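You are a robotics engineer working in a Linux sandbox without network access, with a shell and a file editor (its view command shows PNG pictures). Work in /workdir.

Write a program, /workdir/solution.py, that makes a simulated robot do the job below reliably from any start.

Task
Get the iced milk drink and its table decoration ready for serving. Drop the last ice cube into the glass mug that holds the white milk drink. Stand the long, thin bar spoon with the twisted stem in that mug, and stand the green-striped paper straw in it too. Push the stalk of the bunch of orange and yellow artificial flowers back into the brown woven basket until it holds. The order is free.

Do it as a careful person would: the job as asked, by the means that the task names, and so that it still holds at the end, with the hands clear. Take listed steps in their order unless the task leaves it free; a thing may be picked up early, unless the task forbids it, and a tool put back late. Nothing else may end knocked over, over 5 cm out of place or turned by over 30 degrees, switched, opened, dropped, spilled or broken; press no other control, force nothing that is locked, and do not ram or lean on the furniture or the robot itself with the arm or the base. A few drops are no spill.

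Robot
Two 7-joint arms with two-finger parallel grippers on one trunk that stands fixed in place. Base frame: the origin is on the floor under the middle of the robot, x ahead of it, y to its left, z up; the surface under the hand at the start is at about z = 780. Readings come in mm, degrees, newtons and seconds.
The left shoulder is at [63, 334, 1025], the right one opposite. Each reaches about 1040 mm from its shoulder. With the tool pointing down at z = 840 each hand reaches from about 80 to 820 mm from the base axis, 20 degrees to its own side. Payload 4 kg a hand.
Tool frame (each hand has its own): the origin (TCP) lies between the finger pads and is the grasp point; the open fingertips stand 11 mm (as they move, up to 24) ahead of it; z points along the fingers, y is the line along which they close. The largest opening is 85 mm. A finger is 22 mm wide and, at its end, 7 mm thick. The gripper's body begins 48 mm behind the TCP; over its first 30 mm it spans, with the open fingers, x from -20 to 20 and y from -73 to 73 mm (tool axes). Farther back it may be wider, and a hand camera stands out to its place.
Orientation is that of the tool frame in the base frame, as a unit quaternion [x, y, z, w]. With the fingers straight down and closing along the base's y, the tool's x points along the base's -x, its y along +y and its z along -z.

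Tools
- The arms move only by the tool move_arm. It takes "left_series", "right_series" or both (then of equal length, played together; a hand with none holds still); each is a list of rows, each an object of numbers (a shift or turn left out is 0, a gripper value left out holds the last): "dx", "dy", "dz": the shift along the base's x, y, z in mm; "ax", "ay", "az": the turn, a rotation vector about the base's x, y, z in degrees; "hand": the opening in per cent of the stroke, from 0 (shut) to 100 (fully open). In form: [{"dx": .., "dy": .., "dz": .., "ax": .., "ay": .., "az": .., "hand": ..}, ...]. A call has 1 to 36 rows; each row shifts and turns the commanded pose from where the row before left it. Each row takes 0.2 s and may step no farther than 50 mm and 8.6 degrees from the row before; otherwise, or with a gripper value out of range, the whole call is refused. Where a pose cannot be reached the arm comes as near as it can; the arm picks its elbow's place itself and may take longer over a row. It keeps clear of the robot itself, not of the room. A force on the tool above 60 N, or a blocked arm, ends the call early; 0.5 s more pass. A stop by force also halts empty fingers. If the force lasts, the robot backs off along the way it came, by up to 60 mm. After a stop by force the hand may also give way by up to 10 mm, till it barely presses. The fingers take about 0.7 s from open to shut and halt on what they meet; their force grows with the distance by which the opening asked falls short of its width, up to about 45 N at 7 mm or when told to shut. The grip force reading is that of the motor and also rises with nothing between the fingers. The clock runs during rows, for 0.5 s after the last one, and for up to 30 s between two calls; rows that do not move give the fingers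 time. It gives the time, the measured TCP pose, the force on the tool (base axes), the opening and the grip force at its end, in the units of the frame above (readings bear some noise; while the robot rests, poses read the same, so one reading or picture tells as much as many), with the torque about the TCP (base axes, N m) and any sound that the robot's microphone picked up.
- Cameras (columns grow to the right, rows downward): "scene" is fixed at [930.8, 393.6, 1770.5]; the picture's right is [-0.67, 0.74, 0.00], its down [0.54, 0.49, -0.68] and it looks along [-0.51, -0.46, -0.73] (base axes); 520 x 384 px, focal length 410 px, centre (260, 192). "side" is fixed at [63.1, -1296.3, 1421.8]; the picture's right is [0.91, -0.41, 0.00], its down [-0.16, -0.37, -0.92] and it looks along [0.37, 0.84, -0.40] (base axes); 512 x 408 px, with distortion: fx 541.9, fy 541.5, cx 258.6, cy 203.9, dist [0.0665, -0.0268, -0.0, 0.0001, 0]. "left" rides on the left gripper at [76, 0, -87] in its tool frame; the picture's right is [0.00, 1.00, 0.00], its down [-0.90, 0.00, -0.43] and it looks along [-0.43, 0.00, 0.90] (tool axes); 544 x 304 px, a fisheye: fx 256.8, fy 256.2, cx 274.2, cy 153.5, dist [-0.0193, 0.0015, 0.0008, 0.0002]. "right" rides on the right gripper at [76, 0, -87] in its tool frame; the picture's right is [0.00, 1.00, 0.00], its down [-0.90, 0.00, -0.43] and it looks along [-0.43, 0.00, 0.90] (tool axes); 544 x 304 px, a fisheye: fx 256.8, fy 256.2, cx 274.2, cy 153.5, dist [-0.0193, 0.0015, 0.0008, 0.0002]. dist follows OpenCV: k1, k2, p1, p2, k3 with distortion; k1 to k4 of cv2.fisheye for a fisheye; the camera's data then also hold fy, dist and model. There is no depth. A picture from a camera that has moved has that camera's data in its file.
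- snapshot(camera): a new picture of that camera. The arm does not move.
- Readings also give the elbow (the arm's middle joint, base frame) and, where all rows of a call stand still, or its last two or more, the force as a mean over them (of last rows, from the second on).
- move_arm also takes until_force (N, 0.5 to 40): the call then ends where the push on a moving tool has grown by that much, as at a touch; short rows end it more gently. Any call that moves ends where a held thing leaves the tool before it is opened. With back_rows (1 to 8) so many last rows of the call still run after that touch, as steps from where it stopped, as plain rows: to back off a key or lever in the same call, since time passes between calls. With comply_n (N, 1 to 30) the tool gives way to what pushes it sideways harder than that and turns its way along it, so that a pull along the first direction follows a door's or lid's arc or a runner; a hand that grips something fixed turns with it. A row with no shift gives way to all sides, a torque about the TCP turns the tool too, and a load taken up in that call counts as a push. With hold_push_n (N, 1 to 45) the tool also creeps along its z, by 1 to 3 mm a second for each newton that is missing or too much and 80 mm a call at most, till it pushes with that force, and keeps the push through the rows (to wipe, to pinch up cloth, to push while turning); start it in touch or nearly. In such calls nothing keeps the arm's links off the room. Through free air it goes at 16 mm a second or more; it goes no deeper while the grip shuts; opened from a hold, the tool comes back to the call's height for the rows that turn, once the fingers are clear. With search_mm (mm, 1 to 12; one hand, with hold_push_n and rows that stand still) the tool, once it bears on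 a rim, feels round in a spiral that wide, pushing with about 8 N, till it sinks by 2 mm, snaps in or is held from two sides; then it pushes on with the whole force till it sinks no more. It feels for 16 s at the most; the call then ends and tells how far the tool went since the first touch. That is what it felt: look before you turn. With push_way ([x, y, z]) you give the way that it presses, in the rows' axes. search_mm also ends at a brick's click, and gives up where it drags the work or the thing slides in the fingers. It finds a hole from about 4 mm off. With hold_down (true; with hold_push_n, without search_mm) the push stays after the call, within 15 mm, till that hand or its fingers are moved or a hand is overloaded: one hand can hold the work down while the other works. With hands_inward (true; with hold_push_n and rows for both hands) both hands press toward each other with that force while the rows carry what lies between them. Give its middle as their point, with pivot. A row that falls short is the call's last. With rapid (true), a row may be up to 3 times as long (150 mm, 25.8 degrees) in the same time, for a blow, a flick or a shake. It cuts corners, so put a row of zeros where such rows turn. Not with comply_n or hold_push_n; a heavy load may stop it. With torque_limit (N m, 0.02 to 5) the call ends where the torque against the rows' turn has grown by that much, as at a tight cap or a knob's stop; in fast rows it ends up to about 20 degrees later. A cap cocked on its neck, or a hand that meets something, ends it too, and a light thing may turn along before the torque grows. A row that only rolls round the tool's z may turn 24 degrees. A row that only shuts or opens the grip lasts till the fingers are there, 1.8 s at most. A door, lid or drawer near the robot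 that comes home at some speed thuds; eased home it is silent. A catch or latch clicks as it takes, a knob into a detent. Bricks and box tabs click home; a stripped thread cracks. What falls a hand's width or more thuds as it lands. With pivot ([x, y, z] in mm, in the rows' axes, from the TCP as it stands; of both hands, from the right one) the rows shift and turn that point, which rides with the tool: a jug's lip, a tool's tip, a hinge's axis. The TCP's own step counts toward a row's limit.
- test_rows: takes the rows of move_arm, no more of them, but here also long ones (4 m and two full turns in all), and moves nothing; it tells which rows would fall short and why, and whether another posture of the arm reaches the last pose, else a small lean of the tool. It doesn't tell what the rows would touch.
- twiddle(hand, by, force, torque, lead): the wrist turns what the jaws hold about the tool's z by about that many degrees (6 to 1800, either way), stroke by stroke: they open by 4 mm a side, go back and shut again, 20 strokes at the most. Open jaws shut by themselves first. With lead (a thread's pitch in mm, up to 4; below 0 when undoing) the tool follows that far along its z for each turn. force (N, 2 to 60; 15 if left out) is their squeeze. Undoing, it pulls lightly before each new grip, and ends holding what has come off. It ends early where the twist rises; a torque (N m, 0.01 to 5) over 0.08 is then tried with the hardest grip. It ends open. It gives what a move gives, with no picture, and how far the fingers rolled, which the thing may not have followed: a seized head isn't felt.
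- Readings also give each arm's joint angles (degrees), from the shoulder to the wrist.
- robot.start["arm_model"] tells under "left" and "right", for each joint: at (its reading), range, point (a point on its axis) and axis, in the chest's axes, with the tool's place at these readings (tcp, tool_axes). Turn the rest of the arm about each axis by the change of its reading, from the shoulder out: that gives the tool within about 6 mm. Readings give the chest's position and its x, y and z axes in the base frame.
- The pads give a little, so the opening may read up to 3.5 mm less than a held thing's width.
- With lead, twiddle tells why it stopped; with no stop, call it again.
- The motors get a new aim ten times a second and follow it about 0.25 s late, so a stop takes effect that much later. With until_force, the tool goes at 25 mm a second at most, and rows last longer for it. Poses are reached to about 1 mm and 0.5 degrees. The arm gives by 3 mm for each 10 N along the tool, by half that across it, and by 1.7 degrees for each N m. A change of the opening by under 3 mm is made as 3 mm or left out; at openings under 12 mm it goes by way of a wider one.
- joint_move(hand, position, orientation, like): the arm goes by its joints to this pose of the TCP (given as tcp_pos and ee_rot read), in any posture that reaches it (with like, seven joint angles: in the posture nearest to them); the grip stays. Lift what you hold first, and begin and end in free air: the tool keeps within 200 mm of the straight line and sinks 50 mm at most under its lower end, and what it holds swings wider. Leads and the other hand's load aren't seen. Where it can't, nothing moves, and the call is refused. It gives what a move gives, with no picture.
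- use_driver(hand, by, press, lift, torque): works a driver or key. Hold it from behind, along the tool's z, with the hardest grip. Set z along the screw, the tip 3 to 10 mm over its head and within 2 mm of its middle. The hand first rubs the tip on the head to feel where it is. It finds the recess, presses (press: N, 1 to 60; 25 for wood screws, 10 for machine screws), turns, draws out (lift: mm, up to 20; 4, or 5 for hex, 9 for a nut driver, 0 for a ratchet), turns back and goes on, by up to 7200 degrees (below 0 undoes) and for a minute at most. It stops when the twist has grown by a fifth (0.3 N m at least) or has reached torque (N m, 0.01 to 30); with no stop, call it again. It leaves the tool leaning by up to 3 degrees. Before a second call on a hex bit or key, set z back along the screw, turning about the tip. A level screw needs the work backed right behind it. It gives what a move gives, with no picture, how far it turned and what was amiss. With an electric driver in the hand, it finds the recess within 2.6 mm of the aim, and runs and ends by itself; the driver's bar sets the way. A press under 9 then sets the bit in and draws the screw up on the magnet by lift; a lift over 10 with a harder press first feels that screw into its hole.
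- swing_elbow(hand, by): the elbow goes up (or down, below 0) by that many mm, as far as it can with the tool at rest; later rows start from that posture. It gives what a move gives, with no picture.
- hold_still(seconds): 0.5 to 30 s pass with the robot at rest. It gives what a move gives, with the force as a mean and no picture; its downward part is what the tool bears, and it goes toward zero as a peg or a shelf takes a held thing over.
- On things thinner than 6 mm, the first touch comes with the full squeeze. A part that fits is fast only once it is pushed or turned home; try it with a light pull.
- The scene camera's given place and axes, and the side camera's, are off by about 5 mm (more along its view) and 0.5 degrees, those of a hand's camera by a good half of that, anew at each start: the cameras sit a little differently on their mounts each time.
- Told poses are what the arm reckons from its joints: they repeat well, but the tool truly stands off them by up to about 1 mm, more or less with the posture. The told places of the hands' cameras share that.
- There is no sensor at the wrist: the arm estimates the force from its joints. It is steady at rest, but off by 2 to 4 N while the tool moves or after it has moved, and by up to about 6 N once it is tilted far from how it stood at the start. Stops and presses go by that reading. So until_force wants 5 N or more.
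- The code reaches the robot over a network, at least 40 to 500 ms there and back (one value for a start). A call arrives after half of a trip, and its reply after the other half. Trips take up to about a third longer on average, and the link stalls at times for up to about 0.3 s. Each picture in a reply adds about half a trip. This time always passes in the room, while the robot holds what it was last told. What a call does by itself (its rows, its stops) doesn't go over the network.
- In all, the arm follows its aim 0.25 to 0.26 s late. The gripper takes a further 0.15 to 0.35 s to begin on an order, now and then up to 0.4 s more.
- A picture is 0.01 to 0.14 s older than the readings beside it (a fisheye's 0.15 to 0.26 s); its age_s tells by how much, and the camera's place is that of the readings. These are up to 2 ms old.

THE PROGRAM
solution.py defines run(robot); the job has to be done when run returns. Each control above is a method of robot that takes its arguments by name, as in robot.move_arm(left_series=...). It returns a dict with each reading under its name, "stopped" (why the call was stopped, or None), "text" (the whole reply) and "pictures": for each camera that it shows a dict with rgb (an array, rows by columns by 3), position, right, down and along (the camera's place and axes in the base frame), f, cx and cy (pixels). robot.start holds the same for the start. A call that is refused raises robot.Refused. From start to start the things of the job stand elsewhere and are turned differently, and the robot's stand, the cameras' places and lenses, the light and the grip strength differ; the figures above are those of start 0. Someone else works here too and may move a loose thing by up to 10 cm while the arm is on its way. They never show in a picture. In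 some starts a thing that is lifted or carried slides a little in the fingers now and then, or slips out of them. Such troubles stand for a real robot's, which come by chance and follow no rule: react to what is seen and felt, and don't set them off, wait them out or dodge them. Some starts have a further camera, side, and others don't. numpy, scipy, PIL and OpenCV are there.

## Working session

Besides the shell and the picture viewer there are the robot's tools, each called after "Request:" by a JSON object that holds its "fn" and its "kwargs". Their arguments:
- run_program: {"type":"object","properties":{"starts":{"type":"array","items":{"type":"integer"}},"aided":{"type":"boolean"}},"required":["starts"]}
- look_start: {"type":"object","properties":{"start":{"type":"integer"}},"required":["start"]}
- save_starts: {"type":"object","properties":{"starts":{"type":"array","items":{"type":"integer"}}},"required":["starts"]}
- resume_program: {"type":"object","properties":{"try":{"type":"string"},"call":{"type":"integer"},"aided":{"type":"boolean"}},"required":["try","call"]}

Start 0 reads:
clock: 0.0
left_tcp_pos: [457.8, 43.5, 1186.9]
left_ee_rot: [0.0, 1.0, 0.0, 0.0]
left_wrist_force: [0.0, 0.0, 0.0]
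left_wrist_torque: [0.0, 0.0, 0.0]
left_width: 85.2
left_grip_force: 0.1
left_joint angles: [33.8, 27.2, -4.0, 44.9, 1.9, 108.0, 143.2]
left_elbow: [222.3, 228.0, 1399.2]
right_tcp_pos: [349.0, -299.3, 1172.0]
right_ee_rot: [0.001, 1.0, 0.0, 0.0]
right_wrist_force: [0.0, 0.0, 0.0]
right_wrist_torque: [0.0, 0.0, 0.0]
right_width: 85.2
right_grip_force: 0.1
right_joint angles: [111.4, -30.2, 61.1, 87.7, 27.3, 106.2, 134.2]
right_elbow: [143.0, -518.9, 1391.1]
chest position: [0.0, 0.0, 1024.8]
chest axes: [[1.0, -0.0002, 0.0], [0.0002, 1.0, 0.0], [0.0, 0.0, 1.0]]
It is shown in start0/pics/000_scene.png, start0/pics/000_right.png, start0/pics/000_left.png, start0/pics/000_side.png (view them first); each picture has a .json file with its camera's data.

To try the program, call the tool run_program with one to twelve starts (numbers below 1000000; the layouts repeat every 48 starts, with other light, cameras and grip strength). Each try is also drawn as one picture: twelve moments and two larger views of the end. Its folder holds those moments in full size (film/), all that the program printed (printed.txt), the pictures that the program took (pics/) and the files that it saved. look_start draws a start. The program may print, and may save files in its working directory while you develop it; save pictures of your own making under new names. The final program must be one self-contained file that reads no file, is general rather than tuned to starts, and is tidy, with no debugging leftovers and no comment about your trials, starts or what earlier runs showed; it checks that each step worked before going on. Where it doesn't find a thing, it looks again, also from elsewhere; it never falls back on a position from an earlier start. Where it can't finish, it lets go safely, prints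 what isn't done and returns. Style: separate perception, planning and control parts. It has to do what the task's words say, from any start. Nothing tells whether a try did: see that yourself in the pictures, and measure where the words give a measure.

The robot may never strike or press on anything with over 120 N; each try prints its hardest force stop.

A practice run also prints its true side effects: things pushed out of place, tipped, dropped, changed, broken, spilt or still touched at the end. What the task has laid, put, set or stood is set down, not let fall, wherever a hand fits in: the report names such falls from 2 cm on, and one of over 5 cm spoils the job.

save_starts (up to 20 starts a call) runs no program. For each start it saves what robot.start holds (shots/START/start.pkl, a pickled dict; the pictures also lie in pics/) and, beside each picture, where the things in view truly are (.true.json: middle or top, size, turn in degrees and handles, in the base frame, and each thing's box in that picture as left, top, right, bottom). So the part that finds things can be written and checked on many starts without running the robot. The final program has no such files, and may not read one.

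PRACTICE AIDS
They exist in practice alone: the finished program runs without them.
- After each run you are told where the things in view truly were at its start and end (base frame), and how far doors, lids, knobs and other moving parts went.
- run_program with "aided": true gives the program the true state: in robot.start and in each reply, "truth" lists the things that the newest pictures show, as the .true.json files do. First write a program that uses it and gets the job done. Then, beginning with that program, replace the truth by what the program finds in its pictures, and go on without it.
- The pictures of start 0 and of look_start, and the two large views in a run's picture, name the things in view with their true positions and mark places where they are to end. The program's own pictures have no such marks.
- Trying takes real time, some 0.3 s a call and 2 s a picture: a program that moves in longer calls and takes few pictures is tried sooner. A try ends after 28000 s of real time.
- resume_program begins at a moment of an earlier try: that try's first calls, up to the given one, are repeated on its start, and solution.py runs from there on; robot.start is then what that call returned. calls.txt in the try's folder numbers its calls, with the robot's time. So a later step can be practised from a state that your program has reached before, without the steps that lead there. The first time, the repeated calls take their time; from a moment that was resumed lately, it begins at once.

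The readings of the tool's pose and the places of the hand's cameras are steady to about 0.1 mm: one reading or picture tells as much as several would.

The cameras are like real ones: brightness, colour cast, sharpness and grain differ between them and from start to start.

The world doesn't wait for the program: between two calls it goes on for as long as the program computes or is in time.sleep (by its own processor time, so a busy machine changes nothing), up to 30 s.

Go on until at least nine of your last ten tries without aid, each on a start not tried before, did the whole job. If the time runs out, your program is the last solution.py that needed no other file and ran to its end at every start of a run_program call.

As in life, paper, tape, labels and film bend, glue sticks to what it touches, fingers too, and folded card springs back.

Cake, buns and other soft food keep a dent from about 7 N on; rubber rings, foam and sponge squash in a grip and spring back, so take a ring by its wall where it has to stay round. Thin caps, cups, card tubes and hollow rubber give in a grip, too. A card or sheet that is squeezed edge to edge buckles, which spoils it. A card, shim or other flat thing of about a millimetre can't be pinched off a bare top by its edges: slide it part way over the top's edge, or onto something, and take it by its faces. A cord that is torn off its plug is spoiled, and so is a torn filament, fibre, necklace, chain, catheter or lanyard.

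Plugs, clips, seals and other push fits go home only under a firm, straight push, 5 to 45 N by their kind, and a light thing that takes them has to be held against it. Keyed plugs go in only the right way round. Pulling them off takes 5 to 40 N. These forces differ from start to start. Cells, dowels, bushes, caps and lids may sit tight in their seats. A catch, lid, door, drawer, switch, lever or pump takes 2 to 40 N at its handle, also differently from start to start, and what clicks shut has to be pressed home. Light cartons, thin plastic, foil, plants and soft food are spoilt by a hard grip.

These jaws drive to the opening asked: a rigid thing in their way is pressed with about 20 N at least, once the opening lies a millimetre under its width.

```bash
cd /workdir; ls -laR . | head -50; cat start0/pics/*.json; nproc; free -g; python3 -c "import numpy, scipy, cv2, PIL; print(numpy.__version__, scipy.__version__, cv2.__version__, PIL.__version__)"; python3 --version; pip list 2>/dev/null
```

```text
.:
total 16
drwxr-xr-x  4 agent agent 4096 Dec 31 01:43 .
drwxr-xr-x 22 root  root  4096 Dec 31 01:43 ..
drwxr-xr-x  2 agent agent 4096 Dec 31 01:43 pics
drwxr-xr-x  3 agent agent 4096 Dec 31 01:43 start0

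./pics:
total 8
drwxr-xr-x 2 agent agent 4096 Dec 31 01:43 .
drwxr-xr-x 4 agent agent 4096 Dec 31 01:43 ..

./start0:
total 12
drwxr-xr-x 3 agent agent 4096 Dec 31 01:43 .
drwxr-xr-x 4 agent agent 4096 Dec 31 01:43 ..
drwxr-xr-x 2 agent agent 4096 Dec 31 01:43 pics

./start0/pics:
total 1132
drwxr-xr-x 2 agent agent   4096 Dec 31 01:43 .
drwxr-xr-x 3 agent agent   4096 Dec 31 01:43 ..
-rw-r--r-- 1 agent agent    269 Jan  1  1970 000_left.json
-rw-r--r-- 1 agent agent 272648 Jan  1  1970 000_left.png
-rw-r--r-- 1 agent agent    271 Jan  1  1970 000_right.json
-rw-r--r-- 1 agent agent 232972 Jan  1  1970 000_right.png
-rw-r--r-- 1 agent agent    195 Jan  1  1970 000_scene.json
-rw-r--r-- 1 agent agent 331072 Jan  1  1970 000_scene.png
-rw-r--r-- 1 agent agent    273 Jan  1  1970 000_side.json
-rw-r--r-- 1 agent agent 290983 Jan  1  1970 000_side.png
{"position": [381.8, 43.9, 1273.9], "right": [0.0005, 1.0, -0.0032], "down": [0.9026, 0.0009, 0.4304], "along": [0.4304, -0.0031, -0.9026], "f": 256.8, "cx": 274.2, "cy": 153.5, "fy": 256.2, "dist": [-0.0193, 0.0015, 0.0008, 0.0002], "model": "fisheye", "age_s": 0.234}{"position": [272.9, -299.0, 1258.7], "right": [0.0013, 1.0, -0.0033], "down": [0.9026, 0.0002, 0.4304], "along": [0.4304, -0.0036, -0.9026], "f": 256.8, "cx": 274.2, "cy": 153.5, "fy": 256.2, "dist": [-0.0193, 0.0015, 0.0008, 0.0002], "model": "fisheye", "age_s": 0.161}{"position": [930.8, 393.6, 1770.5], "right": [-0.6695, 0.7428, 0.0], "down": [0.5444, 0.4907, -0.6803], "along": [-0.5053, -0.4555, -0.733], "f": 410.4, "cx": 260.0, "cy": 192.0, "age_s": 0.032}{"position": [63.1, -1296.3, 1421.8], "right": [0.9131, -0.4077, 0.0], "down": [-0.1642, -0.3676, -0.9154], "along": [0.3732, 0.8358, -0.4026], "f": 541.9, "cx": 258.6, "cy": 203.9, "fy": 541.5, "dist": [0.0665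, -0.0268, -0.0, 0.0001, 0], "model": "radial", "age_s": 0.041}2
               total        used        free      shared  buff/cache   available
Mem:               3           0           3           0           0           3
Swap:              0           0           0
2.3.5 1.16.1 4.12.0 12.3.0
Python 3.13.15
```

View /workdir/start0/pics/000_scene.png

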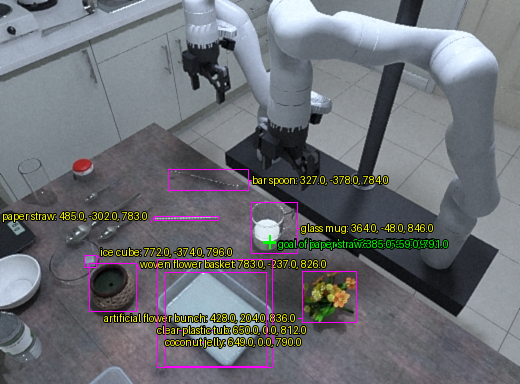

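View /workdir/start0/pics/000_right.png

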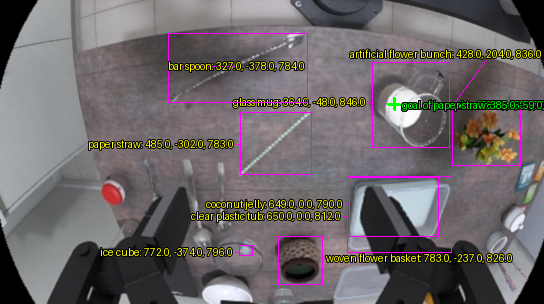

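View /workdir/start0/pics/000_left.png

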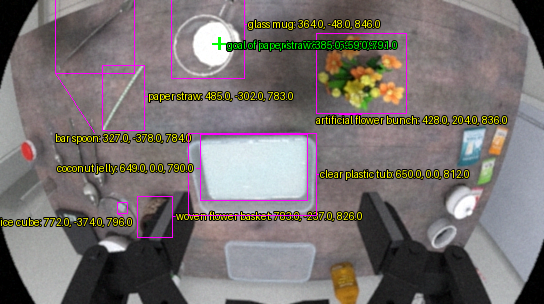

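View /workdir/start0/pics/000_side.png

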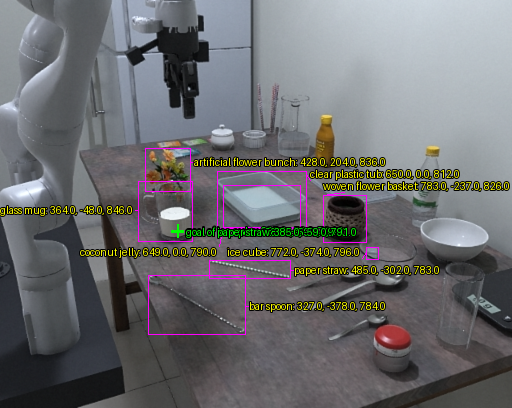

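Request:
{"fn": "save_starts", "kwargs": {"starts": [0,1,2,3,4,5,6,7,8,9,10,11,12,13,14,15,16,17,18,19]}}

```text
shots/0: start.pkl, pics/000_scene.true.json, pics/000_right.true.json, pics/000_left.true.json, pics/000_side.true.json
shots/1: start.pkl, pics/000_scene.true.json, pics/000_right.true.json, pics/000_left.true.json, pics/000_side.true.json
shots/2: start.pkl, pics/000_scene.true.json, pics/000_right.true.json, pics/000_left.true.json, pics/000_side.true.json
shots/3: start.pkl, pics/000_scene.true.json, pics/000_right.true.json, pics/000_left.true.json, pics/000_side.true.json
shots/4: start.pkl, pics/000_scene.true.json, pics/000_right.true.json, pics/000_left.true.json, pics/000_side.true.json
shots/5: start.pkl, pics/000_scene.true.json, pics/000_right.true.json, pics/000_left.true.json, pics/000_side.true.json
shots/6: start.pkl, pics/000_scene.true.json, pics/000_right.true.json, pics/000_left.true.json, pics/000_side.true.json
shots/7: start.pkl, pics/000_scene.true.json, pics/000_right.true.json, pics/000_left.true.json, pics/000_side.true.json
shots/8: start.pkl, pics/000_scene.true.json, pics/000_right.true.json, pics/000_left.true.json, pics/000_side.true.json
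shots/9: start.pkl, pics/000_scene.true.json, pics/000_right.true.json, pics/000_left.true.json, pics/000_side.true.json
shots/10: start.pkl, pics/000_scene.true.json, pics/000_right.true.json, pics/000_left.true.json, pics/000_side.true.json
shots/11: start.pkl, pics/000_scene.true.json, pics/000_right.true.json, pics/000_left.true.json, pics/000_side.true.json
shots/12: start.pkl, pics/000_scene.true.json, pics/000_right.true.json, pics/000_left.true.json, pics/000_side.true.json
shots/13: start.pkl, pics/000_scene.true.json, pics/000_right.true.json, pics/000_left.true.json, pics/000_side.true.json
shots/14: start.pkl, pics/000_scene.true.json, pics/000_right.true.json, pics/000_left.true.json, pics/000_side.true.json
shots/15: start.pkl, pics/000_scene.true.json, pics/000_right.true.json, pics/000_left.true.json, pics/000_side.true.json
shots/16: start.pkl, pics/000_scene.true.json, pics/000_right.true.json, pics/000_left.true.json, pics/000_side.true.json
shots/17: start.pkl, pics/000_scene.true.json, pics/000_right.true.json, pics/000_left.true.json, pics/000_side.true.json
shots/18: start.pkl, pics/000_scene.true.json, pics/000_right.true.json, pics/000_left.true.json, pics/000_side.true.json
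shots/19: start.pkl, pics/000_scene.true.json, pics/000_right.true.json, pics/000_left.true.json, pics/000_side.true.json
```

```bash
cd /workdir; ls shots/0 shots/0/pics; cat shots/0/pics/000_scene.true.json; echo; cat shots/0/pics/000_right.true.json; python3 -c "
import pickle
s=pickle.load(open('shots/0/start.pkl','rb'))
for k,v in s.items():
    if k=='pictures':
        for c,p in v.items(): print(c,{a:(b if a!='rgb' else b.shape) for a,b in p.items()})
    else: print(k,repr(v))
"
```

```text
shots/0:
pics
start.pkl

shots/0/pics:
000_left.json
000_left.png
000_left.true.json
000_right.json
000_right.png
000_right.true.json
000_scene.json
000_scene.png
000_scene.true.json
000_side.json
000_side.png
000_side.true.json
{"time_s": 0.0, "things": [{"name": "ice cube", "centre": [772.0, -374.0, 796.0], "size": [25.0, 25.0, 22.0], "yaw": 143.0, "tilt": 0, "foot_top_z": [785.0, 807.0], "box": [84, 255, 96, 267]}, {"name": "glass mug", "centre": [364.0, -48.0, 846.0], "size": [137.0, 88.0, 132.0], "yaw": 153.0, "tilt": 0, "foot_top_z": [780.0, 912.0], "box": [251, 202, 297, 253]}, {"name": "bar spoon", "centre": [327.0, -378.0, 784.0], "size": [290.0, 24.0, 7.0], "yaw": 113.0, "tilt": 0, "foot_top_z": [780.0, 787.0], "handles": [[344.0, -418.0, 783.0]], "box": [168, 169, 248, 190]}, {"name": "glass mug", "top": [385.0, -59.0, 791.0], "size": [51.0, 51.0], "yaw": 153.0}, {"name": "paper straw", "centre": [485.0, -302.0, 783.0], "size": [197.0, 6.0, 6.0], "yaw": -46.0, "tilt": 0, "foot_top_z": [780.0, 786.0], "box": [154, 216, 218, 220]}, {"name": "woven flower basket", "centre": [783.0, -237.0, 826.0], "size": [111.0, 111.0, 93.0], "yaw": 39.0, "tilt": 0, "foot_top_z": [780.0, 873.0], "box": [89, 263, 136, 311]}, {"name": "artificial flower bunch", "centre": [428.0, 204.0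, 836.0], "size": [133.0, 173.0, 150.0], "yaw": -138.0, "tilt": 55, "foot_top_z": [715.0, 957.0], "box": [302, 271, 356, 322]}, {"name": "clear plastic tub", "centre": [650.0, 0.0, 812.0], "size": [251.0, 178.0, 64.0], "yaw": -88.0, "tilt": 0, "foot_top_z": [780.0, 844.0], "box": [157, 259, 272, 367]}, {"name": "coconut jelly", "centre": [649.0, 0.0, 790.0], "corners": [[724.0, -103.0, 797.0], [715.0, 109.0, 797.0], [576.0, 103.0, 797.0], [585.0, -109.0, 797.0]], "top_z": 797.0, "box": [165, 272, 266, 366]}]}
{"time_s": 0.0, "things": [{"name": "ice cube", "centre": [772.0, -374.0, 796.0], "size": [25.0, 25.0, 22.0], "yaw": 143.0, "tilt": 0, "foot_top_z": [785.0, 807.0], "box": [239, 245, 252, 255]}, {"name": "glass mug", "centre": [364.0, -48.0, 846.0], "size": [137.0, 88.0, 132.0], "yaw": 153.0, "tilt": 0, "foot_top_z": [780.0, 912.0], "box": [372, 62, 449, 147]}, {"name": "bar spoon", "centre": [327.0, -378.0, 784.0], "size": [290.0, 24.0, 7.0], "yaw": 113.0, "tilt": 0, "foot_top_z": [780.0, 787.0], "handles": [[344.0, -418.0, 783.0]], "box": [168, 33, 307, 102]}, {"name": "glass mug", "top": [385.0, -59.0, 791.0], "size": [51.0, 51.0], "yaw": 153.0}, {"name": "paper straw", "centre": [485.0, -302.0, 783.0], "size": [197.0, 6.0, 6.0], "yaw": -46.0, "tilt": 0, "foot_top_z": [780.0, 786.0], "box": [240, 112, 311, 174]}, {"name": "woven flower basket", "centre": [783.0, -237.0, 826.0], "size": [111.0, 111.0, 93.0], "yaw": 39.0, "tilt": 0, "foot_top_z": [780.0, 873.0], "box": [278, 236, 322, 284]}, {"name": "artificial flower bunch", "centre": [428.0, 204.0, 836.0], "size": [133.0, 173.0, 150.0], "yaw": -138.0, "tilt": 55, "foot_top_z": [715.0, 957.0], "box": [452, 105, 520, 165]}, {"name": "clear plastic tub", "centre": [650.0, 0.0, 812.0], "size": [251.0, 178.0, 64.0],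 "yaw": -88.0, "tilt": 0, "foot_top_z": [780.0, 844.0], "box": [347, 176, 451, 252]}, {"name": "coconut jelly", "centre": [649.0, 0.0, 790.0], "corners": [[724.0, -103.0, 797.0], [715.0, 109.0, 797.0], [576.0, 103.0, 797.0], [585.0, -109.0, 797.0]], "top_z": 797.0, "box": [349, 177, 438, 236]}]}stopped None
text 'clock: 0.0\nleft_tcp_pos: [457.8, 43.5, 1186.9]\nleft_ee_rot: [0.0, 1.0, 0.0, 0.0]\nleft_wrist_force: [0.0, 0.0, 0.0]\nleft_wrist_torque: [0.0, 0.0, 0.0]\nleft_width: 85.2\nleft_grip_force: 0.1\nleft_joint angles: [33.8, 27.2, -4.0, 44.9, 1.9, 108.0, 143.2]\nleft_elbow: [222.3, 228.0, 1399.2]\nright_tcp_pos: [349.0, -299.3, 1172.0]\nright_ee_rot: [0.001, 1.0, 0.0, 0.0]\nright_wrist_force: [0.0, 0.0, 0.0]\nright_wrist_torque: [0.0, 0.0, 0.0]\nright_width: 85.2\nright_grip_force: 0.1\nright_joint angles: [111.4, -30.2, 61.1, 87.7, 27.3, 106.2, 134.2]\nright_elbow: [143.0, -518.9, 1391.1]\nchest position: [0.0, 0.0, 1024.8]\nchest axes: [[1.0, -0.0002, 0.0], [0.0002, 1.0, 0.0], [0.0, 0.0, 1.0]]'
clock 0.0
left_tcp_pos [457.8, 43.5, 1186.9]
left_ee_rot [0.0, 1.0, 0.0, 0.0]
left_wrist_force [0.0, 0.0, 0.0]
left_wrist_torque [0.0, 0.0, 0.0]
left_width 85.2
left_grip_force 0.1
left_joint angles [33.8, 27.2, -4.0, 44.9, 1.9, 108.0, 143.2]
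left_elbow [222.3, 228.0, 1399.2]
right_tcp_pos [349.0, -299.3, 1172.0]
right_ee_rot [0.001, 1.0, 0.0, 0.0]
right_wrist_force [0.0, 0.0, 0.0]
right_wrist_torque [0.0, 0.0, 0.0]
right_width 85.2
right_grip_force 0.1
right_joint angles [111.4, -30.2, 61.1, 87.7, 27.3, 106.2, 134.2]
right_elbow [143.0, -518.9, 1391.1]
chest position [0.0, 0.0, 1024.8]
chest axes [[1.0, -0.0002, 0.0], [0.0002, 1.0, 0.0], [0.0, 0.0, 1.0]]
scene {'position': array([ 930.8,  393.6, 1770.5]), 'right': array([-0.6695,  0.7428,  0.    ]), 'down': array([ 0.5444,  0.4907, -0.6803]), 'along': array([-0.5053, -0.4555, -0.733 ]), 'f': 410.4, 'cx': 260.0, 'cy': 192.0, 'age_s': 0.032, 'rgb': (384, 520, 3)}
right {'position': array([ 272.9, -299. , 1258.7]), 'right': array([ 0.0013,  1.    , -0.0033]), 'down': array([9.026e-01, 2.000e-04, 4.304e-01]), 'along': array([ 0.4304, -0.0036, -0.9026]), 'f': 256.8, 'cx': 274.2, 'cy': 153.5, 'fy': 256.2, 'dist': array([-0.0193,  0.0015,  0.0008,  0.0002]), 'model': 'fisheye', 'age_s': 0.161, 'rgb': (304, 544, 3)}
left {'position': array([ 381.8,   43.9, 1273.9]), 'right': array([ 5.0e-04,  1.0e+00, -3.2e-03]), 'down': array([9.026e-01, 9.000e-04, 4.304e-01]), 'along': array([ 0.4304, -0.0031, -0.9026]), 'f': 256.8, 'cx': 274.2, 'cy': 153.5, 'fy': 256.2, 'dist': array([-0.0193,  0.0015,  0.0008,  0.0002]), 'model': 'fisheye', 'age_s': 0.234, 'rgb': (304, 544, 3)}
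side {'position': array([   63.1, -1296.3,  1421.8]), 'right': array([ 0.9131, -0.4077,  0.    ]), 'down': array([-0.1642, -0.3676, -0.9154]), 'along': array([ 0.3732,  0.8358, -0.4026]), 'f': 541.9, 'cx': 258.6, 'cy': 203.9, 'fy': 541.5, 'dist': array([ 0.0665, -0.0268, -0.    ,  0.0001,  0.    ]), 'model': 'radial', 'age_s': 0.041, 'rgb': (408, 512, 3)}
arm_model {'left': {'at': [33.82, 27.16, -3.97, 44.9, 1.9, 107.98, 143.25], 'range': [[-175.0, 175.0], [-126.0, 126.0], [-175.0, 175.0], [2.0, 145.0], [-175.0, 175.0], [-117.0, 117.0], [-175.0, 175.0]], 'point': [[60.0, 330.0, -128.4], [63.0, 334.5, 0.0], [146.3, 286.3, 187.2], [222.2, 227.8, 374.6], [377.2, 104.1, 439.1], [457.8, 43.6, 471.8], [457.7, 43.5, 304.4]], 'axis': [[0.0, 0.0, -1.0], [0.5566, 0.8308, 0.0], [0.3793, -0.2541, 0.8897], [0.6064, 0.7945, -0.0316], [0.7619, -0.5693, 0.3088], [0.5986, 0.8011, -0.0002], [0.0, -0.0002, -1.0]], 'slides': [False, False, False, False, False, False, False], 'tcp': [457.7, 43.4, 162.3], 'tool_axes': [[-1.0, 0.0003, 0.0], [0.0003, 1.0, -0.0002], [0.0, -0.0002, -1.0]]}, 'right': {'at': [111.42, -30.19, 61.12, 87.65, 27.29, 106.15, 134.16], 'range': [[-175.0, 175.0], [-126.0, 126.0], [-175.0, 175.0], [2.0, 145.0], [-175.0, 175.0], [-117.0, 117.0], [-175.0, 175.0]], 'point': [[60.0, -330.0, -128.4], [65.0, -328.0, 0.0], [109.6, -424.2, 181.8], [143.6, -519.3, 366.5], [278.5, -372.4, 427.3], [349.4, -299.4, 456.7], [349.2, -299.3, 289.3]], 'axis': [[0.0, 0.0, 1.0], [-0.9309, -0.3652, 0.0], [-0.1837, 0.4681, -0.8644], [-0.726, 0.5282, 0.4403], [-0.6697, -0.6886, -0.2781], [-0.7169, 0.6972, -0.0001], [0.0, 0.0002, 1.0]], 'slides': [False, False, False, False, False, False, False], 'tcp': [349.2, -299.3, 147.2], 'tool_axes': [[-1.0, 0.0008, 0.0], [0.0008, 1.0, -0.0002], [0.0, -0.0002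, -1.0]]}}
```

Request:
{"fn": "save_starts", "kwargs": {"starts": [20,21,22,23,24,25,26,27,28,29,30,31,32,33,34,35,36,37,38,39]}}

```text
shots/20: start.pkl, pics/000_scene.true.json, pics/000_right.true.json, pics/000_left.true.json, pics/000_side.true.json
shots/21: start.pkl, pics/000_scene.true.json, pics/000_right.true.json, pics/000_left.true.json, pics/000_side.true.json
shots/22: start.pkl, pics/000_scene.true.json, pics/000_right.true.json, pics/000_left.true.json, pics/000_side.true.json
shots/23: start.pkl, pics/000_scene.true.json, pics/000_right.true.json, pics/000_left.true.json, pics/000_side.true.json
shots/24: start.pkl, pics/000_scene.true.json, pics/000_right.true.json, pics/000_left.true.json, pics/000_side.true.json
shots/25: start.pkl, pics/000_scene.true.json, pics/000_right.true.json, pics/000_left.true.json, pics/000_side.true.json
shots/26: start.pkl, pics/000_scene.true.json, pics/000_right.true.json, pics/000_left.true.json, pics/000_side.true.json
shots/27: start.pkl, pics/000_scene.true.json, pics/000_right.true.json, pics/000_left.true.json, pics/000_side.true.json
shots/28: start.pkl, pics/000_scene.true.json, pics/000_right.true.json, pics/000_left.true.json, pics/000_side.true.json
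shots/29: start.pkl, pics/000_scene.true.json, pics/000_right.true.json, pics/000_left.true.json, pics/000_side.true.json
shots/30: start.pkl, pics/000_scene.true.json, pics/000_right.true.json, pics/000_left.true.json, pics/000_side.true.json
shots/31: start.pkl, pics/000_scene.true.json, pics/000_right.true.json, pics/000_left.true.json, pics/000_side.true.json
shots/32: start.pkl, pics/000_scene.true.json, pics/000_right.true.json, pics/000_left.true.json, pics/000_side.true.json
shots/33: start.pkl, pics/000_scene.true.json, pics/000_right.true.json, pics/000_left.true.json, pics/000_side.true.json
shots/34: start.pkl, pics/000_scene.true.json, pics/000_right.true.json, pics/000_left.true.json, pics/000_side.true.json
shots/35: start.pkl, pics/000_scene.true.json, pics/000_right.true.json, pics/000_left.true.json, pics/000_side.true.json
shots/36: start.pkl, pics/000_scene.true.json, pics/000_right.true.json, pics/000_left.true.json, pics/000_side.true.json
shots/37: start.pkl, pics/000_scene.true.json, pics/000_right.true.json, pics/000_left.true.json, pics/000_side.true.json
shots/38: start.pkl, pics/000_scene.true.json, pics/000_right.true.json, pics/000_left.true.json, pics/000_side.true.json
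shots/39: start.pkl, pics/000_scene.true.json, pics/000_right.true.json, pics/000_left.true.json, pics/000_side.true.json
```

Request:
{"fn": "save_starts", "kwargs": {"starts": [40,41,42,43,44,45,46,47]}}

```text
shots/40: start.pkl, pics/000_scene.true.json, pics/000_right.true.json, pics/000_left.true.json, pics/000_side.true.json
shots/41: start.pkl, pics/000_scene.true.json, pics/000_right.true.json, pics/000_left.true.json, pics/000_side.true.json
shots/42: start.pkl, pics/000_scene.true.json, pics/000_right.true.json, pics/000_left.true.json, pics/000_side.true.json
shots/43: start.pkl, pics/000_scene.true.json, pics/000_right.true.json, pics/000_left.true.json, pics/000_side.true.json
shots/44: start.pkl, pics/000_scene.true.json, pics/000_right.true.json, pics/000_left.true.json, pics/000_side.true.json
shots/45: start.pkl, pics/000_scene.true.json, pics/000_right.true.json, pics/000_left.true.json, pics/000_side.true.json
shots/46: start.pkl, pics/000_scene.true.json, pics/000_right.true.json, pics/000_left.true.json, pics/000_side.true.json
shots/47: start.pkl, pics/000_scene.true.json, pics/000_right.true.json, pics/000_left.true.json, pics/000_side.true.json
```

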